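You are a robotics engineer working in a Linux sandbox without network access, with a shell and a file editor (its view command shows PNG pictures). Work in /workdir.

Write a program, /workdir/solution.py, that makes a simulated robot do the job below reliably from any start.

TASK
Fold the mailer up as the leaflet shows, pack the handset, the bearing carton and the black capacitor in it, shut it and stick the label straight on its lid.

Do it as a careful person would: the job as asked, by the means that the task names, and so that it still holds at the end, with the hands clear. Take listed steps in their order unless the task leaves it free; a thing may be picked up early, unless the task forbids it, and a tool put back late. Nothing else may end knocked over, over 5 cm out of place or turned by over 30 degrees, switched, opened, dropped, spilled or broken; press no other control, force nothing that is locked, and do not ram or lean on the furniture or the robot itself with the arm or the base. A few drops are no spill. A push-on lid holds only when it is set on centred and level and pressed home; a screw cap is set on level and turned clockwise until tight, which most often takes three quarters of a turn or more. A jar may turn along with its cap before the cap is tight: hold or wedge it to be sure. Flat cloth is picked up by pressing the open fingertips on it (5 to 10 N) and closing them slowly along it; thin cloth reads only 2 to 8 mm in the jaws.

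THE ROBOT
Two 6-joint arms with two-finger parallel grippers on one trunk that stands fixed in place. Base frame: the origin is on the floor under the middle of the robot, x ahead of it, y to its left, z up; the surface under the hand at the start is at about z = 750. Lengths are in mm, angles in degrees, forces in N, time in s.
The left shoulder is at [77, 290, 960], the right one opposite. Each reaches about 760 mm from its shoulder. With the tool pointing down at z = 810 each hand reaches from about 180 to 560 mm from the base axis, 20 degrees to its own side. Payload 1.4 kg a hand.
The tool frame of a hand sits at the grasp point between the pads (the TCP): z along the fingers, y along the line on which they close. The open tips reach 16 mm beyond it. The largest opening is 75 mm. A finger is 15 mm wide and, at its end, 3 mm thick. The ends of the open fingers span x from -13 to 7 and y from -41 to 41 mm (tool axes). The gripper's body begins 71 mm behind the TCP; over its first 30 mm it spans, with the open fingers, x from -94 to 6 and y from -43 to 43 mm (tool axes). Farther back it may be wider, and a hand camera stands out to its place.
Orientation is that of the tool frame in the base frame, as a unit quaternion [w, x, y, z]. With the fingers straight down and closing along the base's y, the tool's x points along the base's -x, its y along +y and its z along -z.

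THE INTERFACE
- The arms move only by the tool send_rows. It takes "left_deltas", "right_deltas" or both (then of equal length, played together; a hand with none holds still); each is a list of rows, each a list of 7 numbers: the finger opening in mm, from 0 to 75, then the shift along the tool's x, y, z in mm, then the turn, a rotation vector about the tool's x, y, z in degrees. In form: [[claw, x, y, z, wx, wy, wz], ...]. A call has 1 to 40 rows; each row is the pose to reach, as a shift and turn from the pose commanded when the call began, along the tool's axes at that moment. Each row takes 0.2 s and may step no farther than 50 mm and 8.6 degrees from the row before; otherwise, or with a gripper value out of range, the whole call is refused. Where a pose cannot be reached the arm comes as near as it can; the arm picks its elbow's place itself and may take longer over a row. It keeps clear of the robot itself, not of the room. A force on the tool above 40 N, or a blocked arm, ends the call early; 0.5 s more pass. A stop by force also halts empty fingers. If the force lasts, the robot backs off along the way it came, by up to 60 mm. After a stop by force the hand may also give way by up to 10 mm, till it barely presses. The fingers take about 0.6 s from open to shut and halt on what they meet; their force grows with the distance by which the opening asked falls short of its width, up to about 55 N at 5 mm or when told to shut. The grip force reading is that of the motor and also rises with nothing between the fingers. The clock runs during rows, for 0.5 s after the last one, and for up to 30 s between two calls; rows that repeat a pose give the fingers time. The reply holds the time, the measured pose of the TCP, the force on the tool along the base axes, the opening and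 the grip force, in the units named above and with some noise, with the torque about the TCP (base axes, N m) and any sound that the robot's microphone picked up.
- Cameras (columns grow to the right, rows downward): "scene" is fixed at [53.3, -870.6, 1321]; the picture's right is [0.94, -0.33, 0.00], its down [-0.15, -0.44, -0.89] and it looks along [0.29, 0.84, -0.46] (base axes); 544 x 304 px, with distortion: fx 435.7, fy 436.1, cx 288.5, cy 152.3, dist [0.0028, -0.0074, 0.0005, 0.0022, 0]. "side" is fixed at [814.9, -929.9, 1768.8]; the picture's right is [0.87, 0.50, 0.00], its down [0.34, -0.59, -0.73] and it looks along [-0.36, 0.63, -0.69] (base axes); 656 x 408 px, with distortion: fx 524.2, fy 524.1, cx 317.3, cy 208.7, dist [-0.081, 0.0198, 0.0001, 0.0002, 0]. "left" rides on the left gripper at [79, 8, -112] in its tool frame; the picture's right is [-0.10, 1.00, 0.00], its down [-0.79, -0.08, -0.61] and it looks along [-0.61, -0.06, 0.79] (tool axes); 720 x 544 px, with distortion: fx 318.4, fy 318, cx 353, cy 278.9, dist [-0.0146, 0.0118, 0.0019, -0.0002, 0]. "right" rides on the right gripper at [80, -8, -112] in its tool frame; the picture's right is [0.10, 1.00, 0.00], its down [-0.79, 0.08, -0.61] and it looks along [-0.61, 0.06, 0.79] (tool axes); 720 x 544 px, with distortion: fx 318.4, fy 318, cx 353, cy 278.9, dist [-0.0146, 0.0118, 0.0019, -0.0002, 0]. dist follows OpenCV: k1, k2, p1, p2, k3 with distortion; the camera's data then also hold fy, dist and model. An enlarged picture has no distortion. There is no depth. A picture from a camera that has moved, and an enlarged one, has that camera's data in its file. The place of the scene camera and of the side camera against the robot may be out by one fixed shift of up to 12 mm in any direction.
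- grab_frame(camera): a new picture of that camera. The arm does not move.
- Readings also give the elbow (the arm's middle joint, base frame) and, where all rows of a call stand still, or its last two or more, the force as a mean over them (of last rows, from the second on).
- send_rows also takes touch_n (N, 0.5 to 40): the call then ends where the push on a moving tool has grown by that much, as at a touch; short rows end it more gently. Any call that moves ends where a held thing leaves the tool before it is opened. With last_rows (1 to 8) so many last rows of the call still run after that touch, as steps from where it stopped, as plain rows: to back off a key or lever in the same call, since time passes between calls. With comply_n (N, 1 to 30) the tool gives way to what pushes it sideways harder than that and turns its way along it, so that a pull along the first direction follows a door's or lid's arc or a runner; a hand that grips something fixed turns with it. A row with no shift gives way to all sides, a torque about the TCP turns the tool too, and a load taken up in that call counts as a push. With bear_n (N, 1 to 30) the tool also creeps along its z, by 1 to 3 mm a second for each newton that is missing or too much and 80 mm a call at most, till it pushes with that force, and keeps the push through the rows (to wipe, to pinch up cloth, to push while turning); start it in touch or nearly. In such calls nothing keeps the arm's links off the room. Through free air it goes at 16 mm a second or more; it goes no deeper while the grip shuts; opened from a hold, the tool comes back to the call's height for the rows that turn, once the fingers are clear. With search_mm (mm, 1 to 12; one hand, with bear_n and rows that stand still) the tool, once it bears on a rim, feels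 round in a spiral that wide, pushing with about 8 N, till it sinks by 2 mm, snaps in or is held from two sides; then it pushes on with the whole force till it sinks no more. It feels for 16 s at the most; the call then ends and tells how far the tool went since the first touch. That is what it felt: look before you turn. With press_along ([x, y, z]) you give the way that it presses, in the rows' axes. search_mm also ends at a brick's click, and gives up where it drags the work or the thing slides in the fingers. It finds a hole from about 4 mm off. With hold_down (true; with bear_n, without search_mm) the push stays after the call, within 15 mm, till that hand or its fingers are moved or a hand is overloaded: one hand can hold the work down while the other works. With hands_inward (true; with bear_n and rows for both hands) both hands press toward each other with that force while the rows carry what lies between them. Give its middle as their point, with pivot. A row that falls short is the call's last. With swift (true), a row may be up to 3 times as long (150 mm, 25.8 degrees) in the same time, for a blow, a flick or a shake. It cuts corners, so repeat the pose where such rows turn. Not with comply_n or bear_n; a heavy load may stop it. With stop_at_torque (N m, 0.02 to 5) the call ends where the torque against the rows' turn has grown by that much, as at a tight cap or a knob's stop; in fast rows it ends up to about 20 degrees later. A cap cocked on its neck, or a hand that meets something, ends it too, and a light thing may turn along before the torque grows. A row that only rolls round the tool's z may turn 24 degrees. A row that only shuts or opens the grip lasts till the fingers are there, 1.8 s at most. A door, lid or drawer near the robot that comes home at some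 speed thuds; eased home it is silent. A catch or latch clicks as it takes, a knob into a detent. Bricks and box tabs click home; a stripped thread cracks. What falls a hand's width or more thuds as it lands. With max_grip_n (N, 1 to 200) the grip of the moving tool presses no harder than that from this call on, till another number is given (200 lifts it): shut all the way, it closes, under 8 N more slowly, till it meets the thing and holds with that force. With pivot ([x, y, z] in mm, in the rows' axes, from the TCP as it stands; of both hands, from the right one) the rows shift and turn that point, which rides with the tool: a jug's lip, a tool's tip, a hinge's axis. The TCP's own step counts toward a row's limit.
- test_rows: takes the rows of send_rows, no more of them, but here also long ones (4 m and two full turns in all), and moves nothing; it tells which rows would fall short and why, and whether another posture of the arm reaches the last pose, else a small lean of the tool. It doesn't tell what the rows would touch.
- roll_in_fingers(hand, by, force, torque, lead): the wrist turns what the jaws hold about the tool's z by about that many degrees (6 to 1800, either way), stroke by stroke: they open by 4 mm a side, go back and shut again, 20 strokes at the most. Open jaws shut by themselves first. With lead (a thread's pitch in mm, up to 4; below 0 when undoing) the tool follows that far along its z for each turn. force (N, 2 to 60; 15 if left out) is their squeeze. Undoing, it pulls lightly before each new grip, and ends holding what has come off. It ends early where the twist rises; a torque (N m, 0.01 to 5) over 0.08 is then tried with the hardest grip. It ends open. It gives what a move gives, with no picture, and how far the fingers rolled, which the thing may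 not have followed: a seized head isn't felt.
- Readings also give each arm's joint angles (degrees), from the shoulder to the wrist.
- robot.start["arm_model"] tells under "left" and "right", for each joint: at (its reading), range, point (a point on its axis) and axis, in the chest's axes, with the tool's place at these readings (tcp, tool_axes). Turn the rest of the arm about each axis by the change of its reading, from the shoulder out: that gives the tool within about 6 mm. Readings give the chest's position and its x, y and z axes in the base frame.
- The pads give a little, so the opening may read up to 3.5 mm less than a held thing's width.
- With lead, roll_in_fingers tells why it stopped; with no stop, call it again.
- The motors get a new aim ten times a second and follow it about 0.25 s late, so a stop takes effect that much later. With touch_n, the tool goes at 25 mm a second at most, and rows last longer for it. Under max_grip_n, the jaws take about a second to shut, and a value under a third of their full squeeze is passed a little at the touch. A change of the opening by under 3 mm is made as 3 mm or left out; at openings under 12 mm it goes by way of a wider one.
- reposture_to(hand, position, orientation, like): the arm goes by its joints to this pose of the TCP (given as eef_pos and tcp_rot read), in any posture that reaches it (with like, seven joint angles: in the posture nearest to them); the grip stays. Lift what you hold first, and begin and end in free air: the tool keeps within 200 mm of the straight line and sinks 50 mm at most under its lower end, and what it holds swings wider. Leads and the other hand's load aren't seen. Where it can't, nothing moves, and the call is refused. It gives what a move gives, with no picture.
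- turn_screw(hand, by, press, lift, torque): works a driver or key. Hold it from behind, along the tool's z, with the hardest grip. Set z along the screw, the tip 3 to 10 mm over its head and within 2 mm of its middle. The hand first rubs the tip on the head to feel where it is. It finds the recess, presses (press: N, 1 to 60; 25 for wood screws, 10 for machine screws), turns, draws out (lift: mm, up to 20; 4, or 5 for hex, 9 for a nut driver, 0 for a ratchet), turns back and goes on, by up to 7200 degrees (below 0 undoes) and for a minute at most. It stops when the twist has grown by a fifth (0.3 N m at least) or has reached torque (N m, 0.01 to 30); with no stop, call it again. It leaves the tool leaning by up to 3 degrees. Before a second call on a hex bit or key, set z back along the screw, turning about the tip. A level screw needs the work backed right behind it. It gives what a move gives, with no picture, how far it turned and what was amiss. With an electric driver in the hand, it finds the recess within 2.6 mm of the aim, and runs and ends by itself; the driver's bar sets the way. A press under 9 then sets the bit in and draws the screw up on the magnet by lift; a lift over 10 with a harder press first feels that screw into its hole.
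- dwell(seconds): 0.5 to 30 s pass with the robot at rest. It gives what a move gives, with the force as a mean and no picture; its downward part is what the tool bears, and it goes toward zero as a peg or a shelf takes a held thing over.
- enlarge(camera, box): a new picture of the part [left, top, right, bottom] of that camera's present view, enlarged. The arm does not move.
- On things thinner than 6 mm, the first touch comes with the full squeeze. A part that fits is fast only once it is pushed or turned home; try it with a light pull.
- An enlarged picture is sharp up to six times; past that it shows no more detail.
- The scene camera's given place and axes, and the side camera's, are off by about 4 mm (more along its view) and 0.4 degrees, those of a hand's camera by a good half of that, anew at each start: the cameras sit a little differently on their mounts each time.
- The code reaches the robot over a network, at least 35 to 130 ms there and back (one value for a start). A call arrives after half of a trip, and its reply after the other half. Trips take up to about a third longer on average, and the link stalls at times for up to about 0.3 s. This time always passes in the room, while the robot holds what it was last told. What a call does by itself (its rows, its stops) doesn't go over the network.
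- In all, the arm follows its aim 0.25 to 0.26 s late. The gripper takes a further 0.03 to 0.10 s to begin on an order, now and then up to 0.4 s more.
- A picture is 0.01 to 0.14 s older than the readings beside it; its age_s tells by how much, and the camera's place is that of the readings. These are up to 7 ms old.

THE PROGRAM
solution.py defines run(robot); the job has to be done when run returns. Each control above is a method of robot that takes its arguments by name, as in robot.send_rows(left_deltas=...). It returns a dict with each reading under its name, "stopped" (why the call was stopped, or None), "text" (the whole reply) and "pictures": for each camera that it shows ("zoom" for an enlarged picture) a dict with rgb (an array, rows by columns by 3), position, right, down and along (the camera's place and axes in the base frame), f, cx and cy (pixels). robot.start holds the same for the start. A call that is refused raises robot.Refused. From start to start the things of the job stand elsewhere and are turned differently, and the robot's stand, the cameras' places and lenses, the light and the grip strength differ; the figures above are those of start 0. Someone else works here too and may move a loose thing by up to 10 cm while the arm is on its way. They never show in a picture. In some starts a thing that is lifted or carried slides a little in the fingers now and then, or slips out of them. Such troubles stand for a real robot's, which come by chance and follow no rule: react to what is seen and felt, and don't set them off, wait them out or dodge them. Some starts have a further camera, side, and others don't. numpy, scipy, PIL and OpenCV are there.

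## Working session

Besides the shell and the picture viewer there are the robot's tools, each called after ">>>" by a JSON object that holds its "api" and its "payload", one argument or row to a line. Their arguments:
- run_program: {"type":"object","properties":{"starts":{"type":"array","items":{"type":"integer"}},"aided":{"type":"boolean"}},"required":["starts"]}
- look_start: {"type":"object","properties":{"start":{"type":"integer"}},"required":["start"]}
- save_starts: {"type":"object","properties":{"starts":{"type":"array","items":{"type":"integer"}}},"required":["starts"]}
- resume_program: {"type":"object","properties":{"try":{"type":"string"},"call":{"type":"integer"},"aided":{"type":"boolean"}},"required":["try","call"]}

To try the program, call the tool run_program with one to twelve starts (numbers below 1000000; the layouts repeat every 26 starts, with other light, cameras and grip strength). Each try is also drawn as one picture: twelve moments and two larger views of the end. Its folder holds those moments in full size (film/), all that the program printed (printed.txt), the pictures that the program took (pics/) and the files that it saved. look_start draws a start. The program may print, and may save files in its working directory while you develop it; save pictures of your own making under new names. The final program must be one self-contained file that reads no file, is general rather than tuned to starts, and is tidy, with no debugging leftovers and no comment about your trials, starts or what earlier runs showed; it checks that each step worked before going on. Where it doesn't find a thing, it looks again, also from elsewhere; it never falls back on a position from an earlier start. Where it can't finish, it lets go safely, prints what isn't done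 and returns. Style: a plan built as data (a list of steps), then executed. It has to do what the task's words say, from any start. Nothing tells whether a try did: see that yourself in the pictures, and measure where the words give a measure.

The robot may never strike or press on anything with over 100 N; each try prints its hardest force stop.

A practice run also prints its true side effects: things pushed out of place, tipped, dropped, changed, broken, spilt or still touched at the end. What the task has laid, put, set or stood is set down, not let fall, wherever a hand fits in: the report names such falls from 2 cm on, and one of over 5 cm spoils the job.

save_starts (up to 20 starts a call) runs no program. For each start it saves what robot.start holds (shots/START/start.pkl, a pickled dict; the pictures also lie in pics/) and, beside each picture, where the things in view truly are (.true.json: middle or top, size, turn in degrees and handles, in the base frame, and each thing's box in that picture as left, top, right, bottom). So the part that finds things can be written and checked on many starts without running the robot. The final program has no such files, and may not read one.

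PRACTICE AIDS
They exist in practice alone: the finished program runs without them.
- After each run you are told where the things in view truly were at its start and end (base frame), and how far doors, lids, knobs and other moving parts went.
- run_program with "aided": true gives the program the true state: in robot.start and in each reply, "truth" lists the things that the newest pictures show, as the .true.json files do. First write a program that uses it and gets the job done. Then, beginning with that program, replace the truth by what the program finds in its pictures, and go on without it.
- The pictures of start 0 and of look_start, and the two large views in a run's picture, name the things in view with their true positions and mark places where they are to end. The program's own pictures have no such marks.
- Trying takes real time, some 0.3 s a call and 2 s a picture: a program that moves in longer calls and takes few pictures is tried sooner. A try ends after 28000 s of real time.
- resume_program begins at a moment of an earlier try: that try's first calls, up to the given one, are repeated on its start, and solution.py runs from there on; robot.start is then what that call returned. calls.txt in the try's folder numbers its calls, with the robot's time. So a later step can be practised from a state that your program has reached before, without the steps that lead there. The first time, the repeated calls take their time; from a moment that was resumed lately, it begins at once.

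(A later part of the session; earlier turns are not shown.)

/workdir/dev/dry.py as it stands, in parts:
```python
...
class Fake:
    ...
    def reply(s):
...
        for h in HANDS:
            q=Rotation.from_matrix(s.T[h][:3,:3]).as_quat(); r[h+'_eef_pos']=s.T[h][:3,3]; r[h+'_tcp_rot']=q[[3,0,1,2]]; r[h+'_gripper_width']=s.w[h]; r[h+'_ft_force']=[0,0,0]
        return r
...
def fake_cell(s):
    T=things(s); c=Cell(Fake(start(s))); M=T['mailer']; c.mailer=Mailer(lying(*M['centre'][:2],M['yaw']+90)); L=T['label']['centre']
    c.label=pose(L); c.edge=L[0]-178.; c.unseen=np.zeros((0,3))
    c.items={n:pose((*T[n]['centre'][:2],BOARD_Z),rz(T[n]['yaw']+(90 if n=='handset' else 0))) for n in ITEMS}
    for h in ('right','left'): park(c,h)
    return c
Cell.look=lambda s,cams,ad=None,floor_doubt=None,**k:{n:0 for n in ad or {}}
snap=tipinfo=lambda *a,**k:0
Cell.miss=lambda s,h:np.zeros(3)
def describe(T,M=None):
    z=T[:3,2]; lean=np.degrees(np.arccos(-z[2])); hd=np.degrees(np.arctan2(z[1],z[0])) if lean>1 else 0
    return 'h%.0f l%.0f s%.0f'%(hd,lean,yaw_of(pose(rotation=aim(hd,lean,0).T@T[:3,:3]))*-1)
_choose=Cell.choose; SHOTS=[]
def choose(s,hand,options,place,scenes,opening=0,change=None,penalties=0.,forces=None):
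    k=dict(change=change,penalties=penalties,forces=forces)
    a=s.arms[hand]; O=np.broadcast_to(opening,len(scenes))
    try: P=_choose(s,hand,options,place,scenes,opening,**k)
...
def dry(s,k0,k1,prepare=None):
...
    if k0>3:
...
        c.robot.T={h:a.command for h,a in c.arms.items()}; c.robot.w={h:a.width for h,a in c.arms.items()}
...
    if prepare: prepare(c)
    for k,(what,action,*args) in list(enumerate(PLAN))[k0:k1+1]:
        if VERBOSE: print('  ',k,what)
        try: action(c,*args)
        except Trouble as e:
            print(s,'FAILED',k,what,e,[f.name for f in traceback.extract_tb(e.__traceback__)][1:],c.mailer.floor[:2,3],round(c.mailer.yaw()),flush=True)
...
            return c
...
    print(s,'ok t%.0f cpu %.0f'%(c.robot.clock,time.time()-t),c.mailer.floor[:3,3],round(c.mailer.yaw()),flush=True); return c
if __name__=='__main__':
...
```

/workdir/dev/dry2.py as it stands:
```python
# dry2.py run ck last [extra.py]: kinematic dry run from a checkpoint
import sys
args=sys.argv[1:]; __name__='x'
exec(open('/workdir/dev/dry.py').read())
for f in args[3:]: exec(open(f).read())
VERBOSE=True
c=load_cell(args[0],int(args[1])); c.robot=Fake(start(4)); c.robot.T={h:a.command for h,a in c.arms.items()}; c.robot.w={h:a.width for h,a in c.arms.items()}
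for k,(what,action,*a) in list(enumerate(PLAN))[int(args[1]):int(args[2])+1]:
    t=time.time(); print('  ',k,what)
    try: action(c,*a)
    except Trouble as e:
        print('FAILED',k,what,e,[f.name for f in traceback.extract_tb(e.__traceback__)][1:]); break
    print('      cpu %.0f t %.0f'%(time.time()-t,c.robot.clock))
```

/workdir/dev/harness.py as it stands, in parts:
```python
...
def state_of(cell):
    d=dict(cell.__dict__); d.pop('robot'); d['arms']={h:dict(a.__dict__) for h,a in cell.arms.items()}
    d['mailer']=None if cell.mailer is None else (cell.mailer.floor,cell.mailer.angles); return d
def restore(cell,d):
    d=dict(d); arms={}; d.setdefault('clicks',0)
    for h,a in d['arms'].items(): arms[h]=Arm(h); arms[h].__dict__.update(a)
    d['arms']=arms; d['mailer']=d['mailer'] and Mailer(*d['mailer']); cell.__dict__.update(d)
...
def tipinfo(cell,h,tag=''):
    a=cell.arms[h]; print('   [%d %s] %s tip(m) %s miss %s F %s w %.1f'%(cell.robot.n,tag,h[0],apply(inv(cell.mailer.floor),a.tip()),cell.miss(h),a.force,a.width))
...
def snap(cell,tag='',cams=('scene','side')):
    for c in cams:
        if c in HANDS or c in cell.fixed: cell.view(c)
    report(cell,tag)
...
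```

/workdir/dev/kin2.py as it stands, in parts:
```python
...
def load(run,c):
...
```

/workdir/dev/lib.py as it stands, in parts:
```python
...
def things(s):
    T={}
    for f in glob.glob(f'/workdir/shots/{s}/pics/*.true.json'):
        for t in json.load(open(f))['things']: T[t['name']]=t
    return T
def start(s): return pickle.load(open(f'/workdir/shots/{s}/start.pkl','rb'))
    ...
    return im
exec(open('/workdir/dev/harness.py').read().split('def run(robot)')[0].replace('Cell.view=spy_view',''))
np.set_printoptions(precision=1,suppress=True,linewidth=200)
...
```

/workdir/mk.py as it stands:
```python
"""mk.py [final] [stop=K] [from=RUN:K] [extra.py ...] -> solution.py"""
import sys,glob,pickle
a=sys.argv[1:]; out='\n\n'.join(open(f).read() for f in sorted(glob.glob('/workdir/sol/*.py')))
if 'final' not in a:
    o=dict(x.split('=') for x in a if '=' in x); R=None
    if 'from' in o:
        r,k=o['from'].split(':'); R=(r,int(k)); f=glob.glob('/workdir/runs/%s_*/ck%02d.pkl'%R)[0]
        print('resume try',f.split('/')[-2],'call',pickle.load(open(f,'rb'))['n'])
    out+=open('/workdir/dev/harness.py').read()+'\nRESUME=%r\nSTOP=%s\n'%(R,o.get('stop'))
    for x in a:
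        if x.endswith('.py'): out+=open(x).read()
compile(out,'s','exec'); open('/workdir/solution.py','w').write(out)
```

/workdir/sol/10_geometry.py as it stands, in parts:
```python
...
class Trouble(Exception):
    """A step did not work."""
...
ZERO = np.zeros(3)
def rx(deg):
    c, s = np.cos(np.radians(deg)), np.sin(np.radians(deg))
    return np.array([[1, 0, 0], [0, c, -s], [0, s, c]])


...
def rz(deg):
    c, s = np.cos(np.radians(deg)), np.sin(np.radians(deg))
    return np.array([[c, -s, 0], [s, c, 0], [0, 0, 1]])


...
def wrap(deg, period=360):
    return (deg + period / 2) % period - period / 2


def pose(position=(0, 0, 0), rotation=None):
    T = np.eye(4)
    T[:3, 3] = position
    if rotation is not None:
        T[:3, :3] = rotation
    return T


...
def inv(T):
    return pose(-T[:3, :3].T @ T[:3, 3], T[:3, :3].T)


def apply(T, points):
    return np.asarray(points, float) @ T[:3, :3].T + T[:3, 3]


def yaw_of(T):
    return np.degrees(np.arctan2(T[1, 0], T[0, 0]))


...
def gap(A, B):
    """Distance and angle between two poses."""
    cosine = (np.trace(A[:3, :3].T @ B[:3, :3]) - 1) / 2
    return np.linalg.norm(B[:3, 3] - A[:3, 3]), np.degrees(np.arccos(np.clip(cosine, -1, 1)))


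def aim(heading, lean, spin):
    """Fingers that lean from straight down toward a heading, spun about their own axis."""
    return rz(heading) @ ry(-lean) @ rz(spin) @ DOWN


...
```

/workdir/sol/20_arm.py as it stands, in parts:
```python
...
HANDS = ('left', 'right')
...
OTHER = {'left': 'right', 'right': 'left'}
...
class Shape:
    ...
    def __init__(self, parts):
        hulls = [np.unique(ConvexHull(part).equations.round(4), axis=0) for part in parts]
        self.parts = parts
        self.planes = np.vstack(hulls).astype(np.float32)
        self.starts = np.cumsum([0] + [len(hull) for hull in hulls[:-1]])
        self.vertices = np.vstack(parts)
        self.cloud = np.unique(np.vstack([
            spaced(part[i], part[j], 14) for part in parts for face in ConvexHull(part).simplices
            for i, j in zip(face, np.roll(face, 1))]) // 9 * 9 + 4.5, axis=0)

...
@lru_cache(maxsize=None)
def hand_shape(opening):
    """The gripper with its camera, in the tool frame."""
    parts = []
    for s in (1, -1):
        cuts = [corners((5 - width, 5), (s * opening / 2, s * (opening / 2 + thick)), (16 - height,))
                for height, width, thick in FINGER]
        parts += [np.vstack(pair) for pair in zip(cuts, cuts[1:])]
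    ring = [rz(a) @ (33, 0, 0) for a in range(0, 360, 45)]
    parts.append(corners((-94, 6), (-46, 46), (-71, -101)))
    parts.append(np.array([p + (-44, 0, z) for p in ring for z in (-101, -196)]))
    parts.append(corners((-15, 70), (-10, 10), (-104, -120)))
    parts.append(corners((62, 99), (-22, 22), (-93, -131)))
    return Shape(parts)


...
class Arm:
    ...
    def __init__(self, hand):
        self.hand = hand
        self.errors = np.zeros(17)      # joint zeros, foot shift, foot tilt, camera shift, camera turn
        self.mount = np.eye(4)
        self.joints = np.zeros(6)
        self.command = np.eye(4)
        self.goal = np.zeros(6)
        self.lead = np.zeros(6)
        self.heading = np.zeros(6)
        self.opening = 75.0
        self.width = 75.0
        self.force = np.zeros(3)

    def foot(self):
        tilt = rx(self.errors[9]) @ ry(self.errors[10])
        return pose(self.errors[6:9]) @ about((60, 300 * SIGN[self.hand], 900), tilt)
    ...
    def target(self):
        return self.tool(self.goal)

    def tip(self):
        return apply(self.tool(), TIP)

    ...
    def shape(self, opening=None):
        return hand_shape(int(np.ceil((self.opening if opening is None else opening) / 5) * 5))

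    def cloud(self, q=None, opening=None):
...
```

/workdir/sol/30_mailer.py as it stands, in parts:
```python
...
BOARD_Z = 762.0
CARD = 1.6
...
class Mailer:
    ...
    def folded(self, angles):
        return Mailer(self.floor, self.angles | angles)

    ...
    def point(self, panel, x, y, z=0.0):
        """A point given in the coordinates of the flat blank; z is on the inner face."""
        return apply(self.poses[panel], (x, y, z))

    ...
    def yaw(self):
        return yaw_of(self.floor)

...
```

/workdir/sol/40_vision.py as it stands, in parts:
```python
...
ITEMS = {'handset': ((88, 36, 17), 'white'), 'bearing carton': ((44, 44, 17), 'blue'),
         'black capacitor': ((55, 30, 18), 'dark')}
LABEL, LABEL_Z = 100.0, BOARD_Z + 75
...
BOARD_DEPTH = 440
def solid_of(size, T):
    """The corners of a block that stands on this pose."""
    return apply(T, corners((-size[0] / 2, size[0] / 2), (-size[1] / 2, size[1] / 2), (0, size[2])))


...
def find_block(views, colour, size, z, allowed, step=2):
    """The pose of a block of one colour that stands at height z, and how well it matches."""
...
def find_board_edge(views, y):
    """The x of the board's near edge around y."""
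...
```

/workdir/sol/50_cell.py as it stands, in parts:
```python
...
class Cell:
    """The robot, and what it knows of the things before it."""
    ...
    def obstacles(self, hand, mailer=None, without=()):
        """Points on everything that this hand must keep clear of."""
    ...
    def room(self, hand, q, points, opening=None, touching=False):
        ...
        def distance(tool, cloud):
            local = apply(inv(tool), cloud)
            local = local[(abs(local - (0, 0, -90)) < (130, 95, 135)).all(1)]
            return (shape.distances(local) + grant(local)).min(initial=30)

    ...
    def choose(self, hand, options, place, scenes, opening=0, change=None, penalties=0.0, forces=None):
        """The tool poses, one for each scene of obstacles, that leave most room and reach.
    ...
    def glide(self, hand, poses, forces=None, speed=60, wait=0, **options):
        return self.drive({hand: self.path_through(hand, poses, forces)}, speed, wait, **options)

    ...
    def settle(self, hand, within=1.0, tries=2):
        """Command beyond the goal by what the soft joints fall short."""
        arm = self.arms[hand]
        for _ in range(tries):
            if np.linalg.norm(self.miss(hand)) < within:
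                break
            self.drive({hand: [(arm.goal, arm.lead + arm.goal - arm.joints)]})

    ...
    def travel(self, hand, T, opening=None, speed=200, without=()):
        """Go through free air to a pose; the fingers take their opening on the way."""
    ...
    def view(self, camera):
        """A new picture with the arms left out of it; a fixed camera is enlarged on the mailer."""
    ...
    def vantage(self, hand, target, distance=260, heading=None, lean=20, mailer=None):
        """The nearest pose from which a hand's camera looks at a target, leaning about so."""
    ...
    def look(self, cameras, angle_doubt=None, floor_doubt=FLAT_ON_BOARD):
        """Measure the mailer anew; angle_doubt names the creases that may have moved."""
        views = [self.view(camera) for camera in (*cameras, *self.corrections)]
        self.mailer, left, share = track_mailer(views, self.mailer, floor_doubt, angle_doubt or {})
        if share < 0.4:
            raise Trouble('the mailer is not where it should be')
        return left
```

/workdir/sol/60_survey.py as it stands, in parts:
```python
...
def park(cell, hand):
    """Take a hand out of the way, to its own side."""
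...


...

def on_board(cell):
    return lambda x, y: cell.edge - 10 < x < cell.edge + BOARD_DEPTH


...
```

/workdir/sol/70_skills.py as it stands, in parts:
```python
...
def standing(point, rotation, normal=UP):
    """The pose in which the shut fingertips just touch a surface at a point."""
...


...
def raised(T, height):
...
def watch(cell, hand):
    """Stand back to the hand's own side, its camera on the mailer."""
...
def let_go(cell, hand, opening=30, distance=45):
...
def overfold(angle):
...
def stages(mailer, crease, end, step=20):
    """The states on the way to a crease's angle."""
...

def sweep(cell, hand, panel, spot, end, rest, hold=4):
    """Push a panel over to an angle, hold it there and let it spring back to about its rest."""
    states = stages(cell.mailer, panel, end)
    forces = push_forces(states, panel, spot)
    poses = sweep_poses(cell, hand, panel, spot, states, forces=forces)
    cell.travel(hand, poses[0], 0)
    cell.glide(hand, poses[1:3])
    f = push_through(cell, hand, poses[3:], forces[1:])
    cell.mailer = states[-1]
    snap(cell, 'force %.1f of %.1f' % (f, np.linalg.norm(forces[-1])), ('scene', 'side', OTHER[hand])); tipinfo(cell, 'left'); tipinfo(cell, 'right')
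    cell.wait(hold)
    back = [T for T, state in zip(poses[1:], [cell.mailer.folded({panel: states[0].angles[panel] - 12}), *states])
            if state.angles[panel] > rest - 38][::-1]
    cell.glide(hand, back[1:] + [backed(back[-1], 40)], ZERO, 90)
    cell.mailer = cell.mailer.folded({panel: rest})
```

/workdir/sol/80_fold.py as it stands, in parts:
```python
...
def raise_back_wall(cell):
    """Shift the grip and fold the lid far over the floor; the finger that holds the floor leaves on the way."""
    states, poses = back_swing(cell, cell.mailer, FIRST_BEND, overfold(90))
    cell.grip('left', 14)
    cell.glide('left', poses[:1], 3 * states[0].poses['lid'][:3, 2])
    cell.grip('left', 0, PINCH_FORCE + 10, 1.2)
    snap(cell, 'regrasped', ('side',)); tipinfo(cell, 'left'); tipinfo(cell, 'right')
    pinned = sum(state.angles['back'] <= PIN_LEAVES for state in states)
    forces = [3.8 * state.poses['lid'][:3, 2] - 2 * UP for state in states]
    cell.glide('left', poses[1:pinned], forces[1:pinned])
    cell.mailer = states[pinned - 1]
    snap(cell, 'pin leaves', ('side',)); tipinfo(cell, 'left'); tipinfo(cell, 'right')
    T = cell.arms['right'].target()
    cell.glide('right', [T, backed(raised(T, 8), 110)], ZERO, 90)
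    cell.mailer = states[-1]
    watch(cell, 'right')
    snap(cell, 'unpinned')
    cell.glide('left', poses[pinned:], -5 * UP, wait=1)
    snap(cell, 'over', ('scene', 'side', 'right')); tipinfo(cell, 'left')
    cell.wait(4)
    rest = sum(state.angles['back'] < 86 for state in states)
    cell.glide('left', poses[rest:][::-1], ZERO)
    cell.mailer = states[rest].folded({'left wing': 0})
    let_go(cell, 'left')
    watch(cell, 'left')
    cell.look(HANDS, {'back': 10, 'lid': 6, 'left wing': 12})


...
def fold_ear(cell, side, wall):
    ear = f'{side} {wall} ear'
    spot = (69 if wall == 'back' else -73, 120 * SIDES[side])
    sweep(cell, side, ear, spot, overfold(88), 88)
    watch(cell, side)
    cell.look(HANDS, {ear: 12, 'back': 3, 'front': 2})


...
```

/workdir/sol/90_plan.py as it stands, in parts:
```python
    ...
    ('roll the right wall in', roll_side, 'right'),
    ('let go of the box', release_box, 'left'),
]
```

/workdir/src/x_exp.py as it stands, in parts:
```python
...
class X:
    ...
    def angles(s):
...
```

View /workdir/dev/m.png

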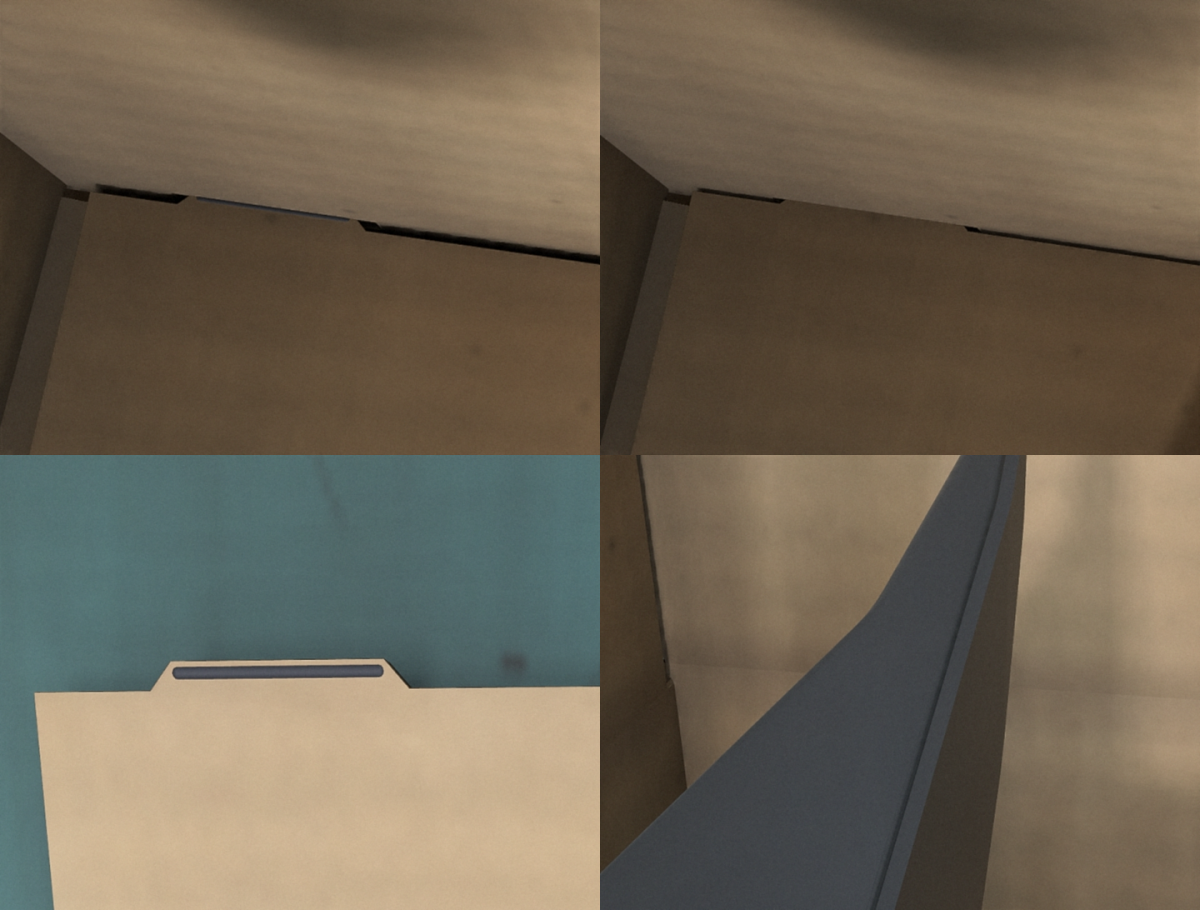

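```bash
cd /workdir
python3 - <<'E'
p='/workdir/dev/dry.py'; s=open(p).read()
s=s.replace('''    c=fake_cell(s); t=time.time()
''','''    t=time.time(); os.makedirs('/workdir/dev/st',exist_ok=True)
    if k0>3:
        f='/workdir/dev/st/%d_%d.pkl'%(s,k0)
        if not os.path.exists(f): print(s,'no state'); return
        c=Cell.__new__(Cell); st,clock=pickle.load(open(f,'rb')); restore(c,st); c.robot=Fake(start(s)); c.robot.clock=clock
        c.robot.T={h:a.command for h,a in c.arms.items()}; c.robot.w={h:a.width for h,a in c.arms.items()}
    else: c=fake_cell(s)
''')
s=s.replace('''[1:]); return c
    print(s,'ok''','''[1:],c.mailer.floor[:2,3],round(c.mailer.yaw()),flush=True)
            for f in glob.glob('/workdir/dev/st/%d_*.pkl'%s):
                if int(f[:-4].split('_')[-1])>k: os.remove(f)
            return c
        pickle.dump((state_of(c),c.robot.clock),open('/workdir/dev/st/%d_%d.pkl'%(s,k+1),'wb'))
    print(s,'ok''').replace("round(c.mailer.yaw())); return c","round(c.mailer.yaw()),flush=True); return c")
s=s.replace("r={'stopped':None,'text':''}","r={'stopped':None,'text':'','heard':'click'}")
open(p,'w').write(s)
E
export OMP_NUM_THREADS=1 OPENBLAS_NUM_THREADS=1
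(python3 dev/dry.py 3 22 $(seq 0 12) > dev/dryA.txt 2>&1 &) ; (python3 dev/dry.py 3 22 $(seq 13 25) > dev/dryB.txt 2>&1 &)
python3 - <<'E'
exec(open('/workdir/dev/lib.py').read())
for s in range(26):
    T=things(s); print(s,'edge',int(T['label']['centre'][0]-178),'label y',int(T['label']['centre'][1]),' '.join('%s(%d,%d,%d)'%(n[:4] if n[0]=='h' else n.split()[1][:3],*T[n]['centre'][:2],wrap(T[n]['yaw']+(90 if n=='handset' else 0),180)) for n in ITEMS))
E
```

```text
0 edge 199 label y -410 hand(257,289,-60) car(340,298,9) cap(414,258,12)
1 edge 249 label y -368 hand(478,202,35) car(275,178,-61) cap(408,295,-79)
2 edge 299 label y -260 hand(535,362,-16) car(411,329,-4) cap(346,245,64)
3 edge 199 label y -360 hand(355,317,-5) car(239,178,86) cap(239,320,-56)
4 edge 299 label y -310 hand(420,396,46) car(320,214,-74) cap(486,304,-36)
5 edge 249 label y -410 hand(264,234,-77) car(278,113,-78) cap(389,250,-77)
6 edge 249 label y -260 hand(479,408,7) car(259,366,-27) cap(326,442,18)
7 edge 199 label y -410 hand(429,160,35) car(404,250,-71) cap(237,289,-87)
8 edge 299 label y -360 hand(471,241,27) car(366,227,56) cap(369,316,-37)
9 edge 349 label y -310 hand(569,306,3) car(369,386,-55) cap(472,387,-39)
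10 edge 299 label y -410 hand(456,294,78) car(353,157,-61) cap(438,197,80)
11 edge 199 label y -260 hand(429,310,35) car(250,394,-24) cap(382,426,-77)
12 edge 249 label y -460 hand(482,153,-29) car(261,174,-89) cap(294,61,8)
13 edge 249 label y -360 hand(440,227,80) car(280,280,50) cap(284,148,-42)
14 edge 299 label y -310 hand(478,259,3) car(455,382,52) cap(354,382,-55)
15 edge 249 label y -360 hand(304,232,16) car(451,298,-87) cap(283,326,-51)
16 edge 249 label y -360 hand(330,334,34) car(475,218,87) cap(490,286,67)
17 edge 249 label y -310 hand(431,287,-87) car(259,199,69) cap(472,187,0)
18 edge 249 label y -310 hand(479,260,35) car(272,365,15) cap(281,225,5)
19 edge 299 label y -410 hand(433,202,-45) car(314,151,79) cap(448,286,-33)
20 edge 249 label y -460 hand(462,212,-85) car(319,127,-71) cap(275,238,3)
21 edge 249 label y -310 hand(487,332,84) car(299,359,-77) cap(472,244,-4)
22 edge 349 label y -310 hand(495,398,-71) car(465,266,43) cap(544,308,-45)
23 edge 249 label y -310 hand(388,289,-51) car(275,390,-13) cap(477,346,-59)
24 edge 349 label y -310 hand(548,301,85) car(364,267,-46) cap(411,388,63)
25 edge 299 label y -310 hand(527,304,33) car(377,380,77) cap(337,230,-14)
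```

```bash
cd /workdir && python3 - <<'E'
p='sol/20_arm.py'; s=open(p).read()
s=s.replace('''def hand_shape(opening):
    """The gripper with its camera, in the tool frame."""
    parts = []
''','''def hand_shape(opening, load):
    """The gripper with its camera and the corners of what it carries, in the tool frame."""
    parts = [np.array(load)] if load else []
''')
s=s.replace('''        self.vertices = np.vstack(parts)
''','''        self.vertices = np.vstack(parts)
        self.bounds = self.vertices.min(0) - 30, self.vertices.max(0) + 30
''')
s=s.replace('''        self.force = np.zeros(3)

''','''        self.force = np.zeros(3)
        self.load = ()

''')
s=s.replace('''/ 5) * 5))
''','''/ 5) * 5), self.load)

    def carries(self, points):
        self.load = tuple(map(tuple, apply(inv(self.target()), points)))
''')
open(p,'w').write(s)
p='sol/50_cell.py'; s=open(p).read()
s=s.replace("local = local[(abs(local - (0, 0, -90)) < (130, 95, 135)).all(1)]","local = local[((local > shape.bounds[0]) & (local < shape.bounds[1])).all(1)]")
open(p,'w').write(s)
p='sol/60_survey.py'; s=open(p).read()
a=s.index('def on_board')
s=s[:a]+'''def views_from_above(cell, hand, spots):
    """One more picture each time, from above the next spot."""
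    views = []
    for x, y in spots:
        with suppress(Trouble):
            cell.travel(hand, cell.vantage(hand, np.array([x, y, BOARD_Z]), 310, heading=0, lean=15))
            views.append(cell.view(hand))
            yield views


def on_board(cell):
    return lambda x, y: cell.edge - 10 < x < cell.edge + BOARD_DEPTH


def spot_item(cell, name, views, allowed, z=BOARD_Z):
    size, colour = ITEMS[name]
    T, match = find_block(views, colour, size, z, allowed)
    if match > 0.4:
        cell.items[name] = T
    return match > 0.4


def find_items(cell):
    """Find the board's near edge and the three items."""
    x, y = cell.mailer.point('back', 83, 0)[:2]
    for views in views_from_above(cell, 'left', np.add((x, y), [(-120, 300), (-20, 380), (-20, 200), (-150, 450), (-150, 100)])):
        cell.edge = cell.edge or find_board_edge(views, y + 150)
        if cell.edge and len(views) > 1 and all([spot_item(cell, name, views, on_board(cell)) for name in ITEMS]):
            return park(cell, 'left')
    raise Trouble('not all items are to be seen')


def spot_label(cell, views):
    label, match = find_block(views, 'white', (LABEL, LABEL, 0), LABEL_Z, on_board(cell))
    if match > 0.4:
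        cell.label = pose(label[:3, 3], rz(wrap(yaw_of(label), 90)))
    return match > 0.4


def find_label(cell):
    x, y = cell.mailer.point('back', 83, 0)[:2]
    for views in views_from_above(cell, 'right', np.add((x, y), [(-60, -320), (-130, -250), (-100, -420), (0, -200)])):
        if len(views) > 1 and spot_label(cell, views):
            cell.unseen = np.zeros((0, 3))
            return park(cell, 'right')
    raise Trouble('the label is not to be seen')


def survey(cell):
    find_items(cell)
    find_label(cell)
'''
open(p,'w').write(s)
open('sol/82_pack.py','w').write('''# ---------------------------------------------------------------------------- packing

PLACES = {'handset': (5, 1, 0), 'black capacitor': (-2, 42, 0), 'bearing carton': (-4, -45, 90)}
ITEM_GRIP = 11
OVER_WALL = 85


def plan_transfer(cell, name, places):
    """The left hand's poses above and at an item, and above and at one of the places."""
    (length, width, _), _ = ITEMS[name]
    turns = [pose(rotation=rz(angle)) for angle in range(0, 360, 90 if length == width else 180)]
    grips = list(product(range(-30, 41, 10), (0, -length / 6, length / 6)))
    options = [(cell.items[name] @ turn_ @ grip, place @ pose(rotation=rz(flip)) @ grip)
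               for lean, shift in grips for grip in [standing((shift, 0, 4), aim(0, lean, 0))]
               for turn_, place, flip in product(turns, places, (0, 180))]
    penalties = np.repeat([abs(lean) / 20 + abs(shift) / 8 for lean, shift in grips], len(options) // len(grips))
    place = lambda option, k: raised(option[k // 2], OVER_WALL * (1 - k % 2))
    return cell.choose('left', options, place, [cell.obstacles('left', without=(name,))] * 4,
                       [width + 30, width + 30, width, width + 4], penalties=penalties)


def around(point, radius):
    return lambda x, y: np.hypot(x - point[0], y - point[1]) < radius


def find_again(cell, name):
    """Look for an item from where the hand is, and else from above its surroundings."""
    last = cell.items[name][:2, 3]
    if not spot_item(cell, name, [cell.view('left')], around(last, 40)):
        spots = last + [(0, 0), (60, 80), (0, -100), (-60, 100), (100, 0)]
        if not any(spot_item(cell, name, views, on_board(cell)) for views in views_from_above(cell, 'left', spots)):
            raise Trouble(f'the {name} is not to be seen')
    return np.linalg.norm(cell.items[name][:2, 3] - last)


def pack(cell, name):
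    """Set an item down in its place in the box."""
    arm, (size, _), (x, y, yaw) = cell.arms['left'], ITEMS[name], PLACES[name]
    place = cell.mailer.floor @ pose((x, y, CARD / 2), rz(yaw))
    poses = plan_transfer(cell, name, [place])
    for _ in range(4):
        cell.travel('left', poses[0], size[1] + 26)
        moved = find_again(cell, name)
        poses = plan_transfer(cell, name, [place])
        if moved < 12 and gap(arm.target(), poses[0])[1] < 20:
            break
    cell.travel('left', raised(poses[1], 30))
    cell.glide('left', [raised(poses[1], 3)])
    cell.settle('left')
    cell.glide('left', [poses[1]])
    if abs(cell.grip('left', 0, ITEM_GRIP, 1.6) - size[1] + 1) > 4:
        raise Trouble(f'the {name} is not in the fingers')
    snap(cell, 'gripped', ('left',)); tipinfo(cell, 'left')
    arm.carries(solid_of(size, cell.items.pop(name)))
    cell.glide('left', [poses[0]], ZERO, 100)
    cell.travel('left', poses[2], speed=140)
    cell.settle('left', 2, 1)
    cell.glide('left', [raised(poses[3], 24)])
    cell.settle('left')
    cell.glide('left', [raised(poses[3], -3)], speed=30, wait=0.2)
    snap(cell, 'set down', ('left',)); tipinfo(cell, 'left')
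    arm.load, cell.items[name] = (), place
    cell.grip('left', size[1] + 6)
    cell.glide('left', [poses[2]], ZERO, 90)
    cell.travel('left', cell.vantage('left', place[:3, 3], 260, heading=cell.mailer.yaw(), lean=10))
    ok = spot_item(cell, name, [cell.view('left')], around(place[:3, 3], 40), place[2, 3])
    print('   seen', ok, apply(inv(cell.mailer.floor), cell.items[name][:3, 3]))
''')
p='sol/90_plan.py'; s=open(p).read()
s=s.replace('''    ('let go of the box', release_box, 'left'),
''','''    ('let go of the box', release_box, 'left'),
    ('clear the way', park, 'right'),
    *((f'pack the {name}', pack, name) for name in PLACES),
''')
open(p,'w').write(s)
p='dev/harness.py'; s=open(p).read()
open(p,'w').write(s)
p='dev/dry.py'; s=open(p).read()
s=s.replace("snap=tipinfo=lambda *a,**k:0","""snap=tipinfo=lambda *a,**k:0
Cell.view=lambda s,c:None
spot_item=spot_label=lambda *a,**k:True
_grip=Cell.grip
def grip(s,hand,opening,force=200,wait=0.6):
    w=_grip(s,hand,opening,force,wait)
    if force==ITEM_GRIP: return ITEMS[min(s.items,key=lambda n:np.linalg.norm(s.items[n][:3,3]-s.arms[hand].tip()))][0][1]-1
    return max(w,1.5)
Cell.grip=grip""")
open(p,'w').write(s)
E
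python3 dev/dry2.py 042 23 26 2>&1 | cut -c1-200; cat dev/dryA.txt dev/dryB.txt
```

```text
   23 clear the way
      cpu 0 t 3
   24 pack the handset
     l h46 l40 s0 r30 m44 | h46 l40 s0 r16 m36 | h0 l40 s0 r26 m63 | h0 l40 s0 r11 m56
     l h46 l40 s0 r30 m44 | h46 l40 s0 r16 m36 | h0 l40 s0 r26 m63 | h0 l40 s0 r11 m56
   seen True [5.  1.  0.8]
      cpu 1 t 31
   25 pack the black capacitor
      scene 0 allowed 96 reach 36 room 36 ['h-36 l10 s-0 r30 m37', 'h-36 l10 s-0 r30 m37', 'h-36 l10 s-0 r30 m37', 'h-36 l10 s-0 r30 m37']
      scene 1 allowed 96 reach 40 room 40 ['h-36 l10 s-0 r16 m53', 'h-36 l10 s-0 r16 m53', 'h-36 l10 s-0 r16 m51', 'h-36 l10 s-0 r16 m51']
      scene 2 allowed 96 reach 36 room 14 ['h0 l40 s0 r25 m55', 'h0 l40 s0 r25 m55', 'h0 l40 s0 r25 m53', 'h0 l40 s0 r25 m53']
      scene 3 allowed 96 reach 38 room 0 ['h0 l30 s0 r2 m56', 'h0 l30 s0 r2 m56', 'h0 l30 s0 r2 m60', 'h0 l30 s0 r2 m60']
FAILED 25 pack the black capacitor the left hand has no room for its work ['pack', 'plan_transfer', 'choose', 'choose']
0 FAILED 12 fold the left back ear in the left hand has no room for its work ['fold_ear', 'sweep', 'sweep_poses', 'choose', 'choose'] [431.6  -9.5] 0
13 FAILED 12 fold the left back ear in the left hand has no room for its work ['fold_ear', 'sweep', 'sweep_poses', 'choose', 'choose'] [431.6 -60.2] 0
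```

```bash
cd /workdir && pkill -f dev/dry.py; cat dev/dryA.txt dev/dryB.txt; python3 - <<'E'
p='sol/82_pack.py'; s=open(p).read()
s=s.replace("PLACES = {'handset': (5, 1, 0), 'black capacitor': (-2, 42, 0), 'bearing carton': (-4, -45, 90)}",
"PLACES = {'handset': pose((5, 1, 1)), 'black capacitor': pose((-5, 43, 3), rx(9)), 'bearing carton': pose((-4, -45, 1), rz(90))}")
s=s.replace('''    arm, (size, _), (x, y, yaw) = cell.arms['left'], ITEMS[name], PLACES[name]
    place = cell.mailer.floor @ pose((x, y, CARD / 2), rz(yaw))
''','''    arm, size, place = cell.arms['left'], ITEMS[name][0], cell.mailer.floor @ PLACES[name]
''')
s=s.replace("range(-30, 41, 10)","range(-30, 41, 6)")
open(p,'w').write(s)
E
python3 dev/dry2.py 042 23 26 2>&1 | cut -c1-200;  python3 dev/dry.py 12 12 0 | cut -c1-200; python3 - <<'E'
exec(open('/workdir/dev/lib.py').read())
st,_=pickle.load(open('/workdir/dev/st/0_12.pkl','rb')); print({k:round(v) for k,v in st['mailer'][1].items() if abs(v)>.5})
E
```

```text
0 FAILED 12 fold the left back ear in the left hand has no room for its work ['fold_ear', 'sweep', 'sweep_poses', 'choose', 'choose'] [431.6  -9.5] 0
1 FAILED 12 fold the left back ear in the left hand has no room for its work ['fold_ear', 'sweep', 'sweep_poses', 'choose', 'choose'] [416.4 -56.2] 12
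13 FAILED 12 fold the left back ear in the left hand has no room for its work ['fold_ear', 'sweep', 'sweep_poses', 'choose', 'choose'] [431.6 -60.2] 0
14 FAILED 12 fold the left back ear in the left hand has no room for its work ['fold_ear', 'sweep', 'sweep_poses', 'choose', 'choose'] [431.6 -10.2] 0
   23 clear the way
      cpu 0 t 3
   24 pack the handset
     l h46 l30 s0 r30 m51 | h46 l30 s0 r16 m43 | h0 l30 s0 r14 m62 | h0 l30 s0 r13 m63
     l h46 l30 s0 r30 m51 | h46 l30 s0 r16 m43 | h0 l30 s0 r14 m62 | h0 l30 s0 r13 m63
   seen True [5. 1. 1.]
      cpu 1 t 31
   25 pack the black capacitor
     l h-36 l36 s-0 r30 m64 | h-36 l36 s-0 r16 m57 | h13 l37 s-15 r12 m61 | h13 l37 s-15 r8 m59
     l h-36 l36 s-0 r30 m64 | h-36 l36 s-0 r16 m57 | h13 l37 s-15 r12 m61 | h13 l37 s-15 r8 m59
   seen True [-5. 43.  3.]
      cpu 1 t 59
   26 pack the bearing carton
     l h-74 l18 s-0 r30 m45 | h-74 l18 s-0 r16 m35 | h-89 l18 s0 r15 m36 | h-89 l18 s0 r10 m52
     l h-74 l18 s-0 r30 m45 | h-74 l18 s-0 r16 m35 | h-89 l18 s0 r15 m36 | h-89 l18 s0 r10 m52
   seen True [ -4. -45.   1.]
      cpu 2 t 84
   12 fold the left back ear in
      scene 0 allowed 429 reach 115 room 41 ['h-120 l30 s-150 r25 m8', 'h-90 l45 s30 r22 m41', 'h-90 l30 s180 r21 m22', 'h-90 l57 s90 r20 m31']
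      scene 1 allowed 429 reach 128 room 19 ['h-120 l30 s-150 r16 m18', 'h-90 l57 s90 r14 m31', 'h-90 l45 s90 r14 m43', 'h-90 l45 s120 r14 m43']
      scene 2 allowed 429 reach 139 room 18 ['h-90 l30 s120 r19 m42', 'h-120 l30 s-150 r18 m20', 'h-60 l57 s90 r16 m45', 'h-90 l57 s90 r16 m31']
      scene 3 allowed 429 reach 147 room 19 ['h-60 l57 s90 r15 m45', 'h-90 l45 s90 r15 m43', 'h-90 l30 s120 r15 m45', 'h-60 l45 s90 r15 m54']
      scene 4 allowed 424 reach 160 room 23 ['h-60 l45 s90 r16 m55', 'h-30 l45 s90 r16 m39', 'h-90 l30 s150 r15 m47', 'h-60 l57 s90 r14 m45']
      scene 5 allowed 418 reach 170 room 25 ['h-60 l45 s90 r16 m55', 'h-60 l45 s-60 r15 m27', 'h-30 l45 s90 r14 m37', 'h-90 l57 s90 r14 m31']
      scene 6 allowed 417 reach 185 room 18 ['h-60 l57 s90 r13 m47', 'h-90 l57 s90 r13 m32', 'h-60 l45 s90 r13 m56', 'h-60 l57 s60 r11 m49']
      scene 7 allowed 405 reach 198 room 20 ['h-60 l57 s90 r13 m49', 'h-60 l45 s120 r10 m35', 'h-60 l30 s-60 r10 m30', 'h-30 l30 s-60 r9 m57']
      scene 8 allowed 402 reach 209 room 12 ['h0 l15 s-90 r14 m58', 'h-60 l57 s90 r13 m50', 'h-30 l15 s-60 r10 m61', 'h-60 l30 s-60 r9 m32']
      scene 9 allowed 398 reach 214 room 8 ['h-30 l15 s-60 r7 m59', 'h-60 l57 s90 r6 m51', 'h-60 l45 s120 r6 m32', 'h-60 l30 s-60 r6 m33']
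      scene 10 allowed 389 reach 201 room 2 ['h-30 l30 s-60 r6 m65', 'h-60 l45 s-30 r5 m56', 'h0 l45 s-0 r1 m61', 'h-30 l30 s-90 r1 m36']
0 FAILED 12 fold the left back ear in the left hand has no room for its work ['fold_ear', 'sweep', 'sweep_poses', 'choose', 'choose'] [431.6  -9.5] 0
{'front': 89, 'back': 94}
```

```bash
cd /workdir && python3 - <<'E'
p='sol/70_skills.py'; s=open(p).read()
s=s.replace('''def sweep(cell, hand, panel, spot, end, rest, hold=4):
    """Push a panel over to an angle, hold it there and let it spring back to about its rest."""
    states = stages(cell.mailer, panel, end)
''','''def sweep(cell, hand, panel, spot, end, rest, hold=4, yielding=None):
    """Push a panel over to an angle, hold it there and let it spring back to about its rest.

    yielding gives the angles to which other creases give way in the second half of the push.
    """
    start = cell.mailer.angles
    states = [state.folded({crease: np.interp(state.angles[panel], (60, 130), (start[crease], angle))
                            for crease, angle in (yielding or {}).items()}) for state in stages(cell.mailer, panel, end)]
''')
open(p,'w').write(s)
p='sol/80_fold.py'; s=open(p).read()
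s=s.replace('''    sweep(cell, side, ear, spot, overfold(88), 88)
''','''    least = 83 if cell.mailer.angles[f'{OTHER[side]} inner'] > 45 else 77
    sweep(cell, side, ear, spot, overfold(88), 88, yielding={'back': least} if wall == 'back' else {})
''')
s=s.replace('''    let_go(cell, 'left')
    watch(cell, 'left')
    cell.look(HANDS, {'back': 10''','''    let_go(cell, 'left')
    cell.mailer = cell.mailer.folded({'back': 88})
    watch(cell, 'left')
    cell.look(HANDS, {'back': 10''')
open(p,'w').write(s)
E
export OMP_NUM_THREADS=1 OPENBLAS_NUM_THREADS=1
(python3 dev/dry.py 3 26 $(seq 0 12) > dev/dryA.txt 2>&1 &) ; (python3 dev/dry.py 3 26 $(seq 13 25) > dev/dryB.txt 2>&1 &) ; python3 mk.py from=042:23
```

```text
resume try 042_start4 call 533
```

>>> {"api": "resume_program", "payload": {
  "try": "042_start4",
  "call": 533,
  "aided": true
}}

```text
start 4: the program ran to its end; ended at 638 s after 116 calls; force stops 0; side effects: none; picture: runs/043_start4/film.png
truly, at the start (base frame, mm): mailer middle [437.0, 10.0, 763.0], turned -90.0 degrees; handset middle [420.0, 396.0, 770.0], turned -44.0 degrees; mailer inside top [441.0, 10.0, 764.0], turned -90.0 degrees; bearing carton middle [320.0, 214.0, 770.0], turned 106.0 degrees; black capacitor middle [486.0, 304.0, 771.0], turned -36.0 degrees; label middle [477.0, -310.0, 837.0], turned -90.0 degrees; mailer right front ear middle [352.0, -98.0, 763.0], turned to -0.0 degrees (shut 90.0, open 0.0); mailer front wall middle [350.0, 10.0, 763.0], turned to 0.0 degrees (shut 90.0, open 0.0); mailer left front ear middle [352.0, 118.0, 763.0], turned to -0.0 degrees (shut 90.0, open 0.0); mailer left inner wall middle [437.0, 193.0, 763.0], turned to -0.0 degrees (shut 90.0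, open 0.0); mailer left wall top middle [437.0, 160.0, 763.0], turned to -0.0 degrees (shut 90.0, open 0.0); mailer left outer wall middle [437.0, 127.0, 763.0], turned to 0.0 degrees (shut 90.0, open 0.0); mailer right outer wall middle [437.0, -107.0, 763.0], turned to 0.0 degrees (shut 90.0, open 0.0); mailer right wall top middle [437.0, -140.0, 763.0], turned to -0.0 degrees (shut 90.0, open 0.0); mailer right inner wall middle [437.0, -173.0, 763.0], turned to -0.0 degrees (shut 90.0, open 0.0); mailer left back ear middle [522.0, 118.0, 763.0], turned to 0.0 degrees (shut 90.0, open 0.0)
truly, at the end (base frame, mm): mailer middle [430.0, 79.0, 763.0], turned -81.0 degrees; handset middle [437.0, 78.0, 772.0], turned -85.0 degrees; mailer inside top [434.0, 80.0, 764.0], turned -81.0 degrees; bearing carton middle [415.0, 35.0, 772.0], turned 92.0 degrees; black capacitor middle [445.0, 118.0, 773.0], turned 10.0 degrees; label middle [477.0, -310.0, 837.0], turned -90.0 degrees; mailer right wall top middle [443.0, -4.0, 825.0], turned to 87.8 degrees (shut 90.0, open 0.0); mailer right front ear middle [410.0, -9.0, 794.0], turned to 89.5 degrees (shut 90.0, open 0.0); mailer front wall middle [372.0, 70.0, 794.0], turned to 86.2 degrees (shut 90.0, open 0.0); mailer right inner wall middle [443.0, -1.0, 795.0], turned to 91.7 degrees (shut 90.0, open 0.0); mailer right outer wall middle [443.0, -6.0, 794.0], turned to 89.5 degrees (shut 90.0, open 0.0); mailer right back ear middle [476.0, 2.0, 794.0], turned to 89.5 degrees (shut 90.0, open 0.0); mailer right lid wing middle [507.0, -11.0, 881.0], turned to 0.0 degrees (shut 90.0, open 0.0); mailer lid middle [491.0, 89.0, 880.0], turned to 0.9 degrees (shut 90.0, open 0.0); mailer back wall middle [487.0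, 88.0, 794.0], turned to 86.5 degrees (shut 90.0, open 0.0); mailer tuck flap middle [495.0, 90.0, 962.0], turned to -1.4 degrees (shut 90.0, open 0.0)
truly, parts that move: mailer right front ear turns from 90 (shut) to 0 (open) degrees: -0 at the start, -0 to 93.1 on the way, 89.5 at the end; mailer front wall turns from 90 (shut) to 0 (open) degrees: 0 at the start, 0 to 87.8 on the way, 86.2 at the end; mailer left front ear turns from 90 (shut) to 0 (open) degrees: -0 at the start, -0 to 89.5 on the way, 89.5 at the end; mailer left inner wall turns from 90 (shut) to 0 (open) degrees: -0 at the start, -0 to 97.7 on the way, 97.4 at the end; mailer left wall top turns from 90 (shut) to 0 (open) degrees: -0 at the start, -0 to 81.7 on the way, 81.7 at the end; mailer left outer wall turns from 90 (shut) to 0 (open) degrees: 0 at the start, 0 to 89.6 on the way, 89.6 at the end; mailer right outer wall turns from 90 (shut) to 0 (open) degrees: 0 at the start, 0 to 90.6 on the way, 89.5 at the end; mailer right wall top turns from 90 (shut) to 0 (open) degrees: -0 at the start, -0 to 96.6 on the way, 87.8 at the end
9.  763. ] 1 tilt 0) front 85/86 back 87/86 lid 2/3 LFE 90/? LBE 87/90 LO 90/90 LT 90/82 LI 90/98 RFE 91/? RBE 86/? RO 90/? RT 90/? RI 88/?
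   [551 ] l tip(m) [-25.6 320.8   6.2] miss [1.2 1.  2.4] F [-0.3 -0.8  1.7] w 35.5
   [566 t557 set down] M [430.1  67.6 762.6] yaw 0.6 (true [428.8  69.  763. ] 1 tilt 0) front 85/86 back 87/86 LFE 90/90 LBE 87/? LO 90/90 LT 90/? LI 90/98 RFE 91/90 RBE 86/90 RO 90/90 RT 90/88 RI 88/92
   [566 ] l tip(m) [-7.9 -0.8 10.2] miss [-1.9  1.9 -3.6] F [-0.2  1.5  1.1] w 35.5
   seen True [ 9.4 -1.9  1. ]
   [573 t566 real 57 cpu 1] M [430.1  67.6 762.6] yaw 0.6 (true [428.8  69.  763. ] 1 tilt 0) front 85/86 back 87/86 lid 2/3 LFE 90/? LBE 87/90 LO 90/90 LT 90/82 LI 90/98 RFE 91/? RBE 86/? RO 90/? RT 90/88 RI 88/?
== 25 pack the black capacitor (call 573)
   [589 t581 gripped] M [430.1  67.6 762.6] yaw 0.6 (true [428.8  69.  763. ] 1 tilt 0) front 85/86 back 87/86 lid 2/3 LFE 90/90 LBE 87/90 LO 90/90 LT 90/82 LI 90/98 RFE 91/? RBE 86/? RO 90/? RT 90/? RI 88/?
   [589 ] l tip(m) [ 47.6 234.6   7.4] miss [ 4.4 -0.3  1.5] F [-0.3  0.9  0.6] w 30.0
   [604 t594 set down] M [430.1  67.6 762.6] yaw 0.6 (true [428.8  69.  763. ] 1 tilt 0) front 85/86 back 87/86 lid 2/3 LFE 90/90 LBE 87/90 LO 90/90 LT 90/82 LI 90/98 RFE 91/? RBE 86/? RO 90/90 RT 90/? RI 88/92
   [604 ] l tip(m) [ 6.7 40.4 10.8] miss [-2.7  1.2 -1.9] F [0.1 0.3 0.8] w 29.8
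   seen True [16.3 43.8  3. ]
   [611 t602 real 55 cpu 1] M [430.1  67.6 762.6] yaw 0.6 (true [428.8  69.  763. ] 1 tilt 0) front 85/86 back 87/86 lid 2/3 LFE 90/90 LBE 87/90 LO 90/90 LT 90/82 LI 90/98 RFE 91/? RBE 86/? RO 90/? RT 90/? RI 88/?
== 26 pack the bearing carton (call 611)
   [627 t618 gripped] M [430.1  67.6 762.6] yaw 0.6 (true [428.8  69.  763. ] 1 tilt 0) front 85/86 back 87/86 lid 2/3 LFE 90/? LBE 87/90 LO 90/90 LT 90/82 LI 90/98 RFE 91/90 RBE 86/? RO 90/? RT 90/? RI 88/?
   [627 ] l tip(m) [-113.9  146.4    8. ] miss [-1.7  0.4 -0.6] F [ 0.1 -0.3  0.7] w 43.7
   [642 t630 set down] M [430.1  67.6 762.6] yaw 0.6 (true [426.8  78.  763. ] 8 tilt 0) front 85/86 back 87/86 LFE 90/? LBE 87/? LO 90/90 LT 90/? LI 90/98 RFE 91/90 RBE 86/90 RO 90/90 RT 90/88 RI 88/92
   [642 ] l tip(m) [-21.6 -33.    7.3] miss [ 17.6 -11.8  -1.6] F [ 0.3  0.7 11.1] w 43.9
   seen True [-21.8 -37.6   1. ]
   [649 t638 real 65 cpu 1] M [430.1  67.6 762.6] yaw 0.6 (true [423.8  77.  763. ] 9 tilt 0) front 85/86 back 87/86 LFE 90/? LBE 87/? LO 90/? LT 90/? LI 90/? RFE 91/90 RBE 86/90 RO 90/90 RT 90/88 RI 88/92
```

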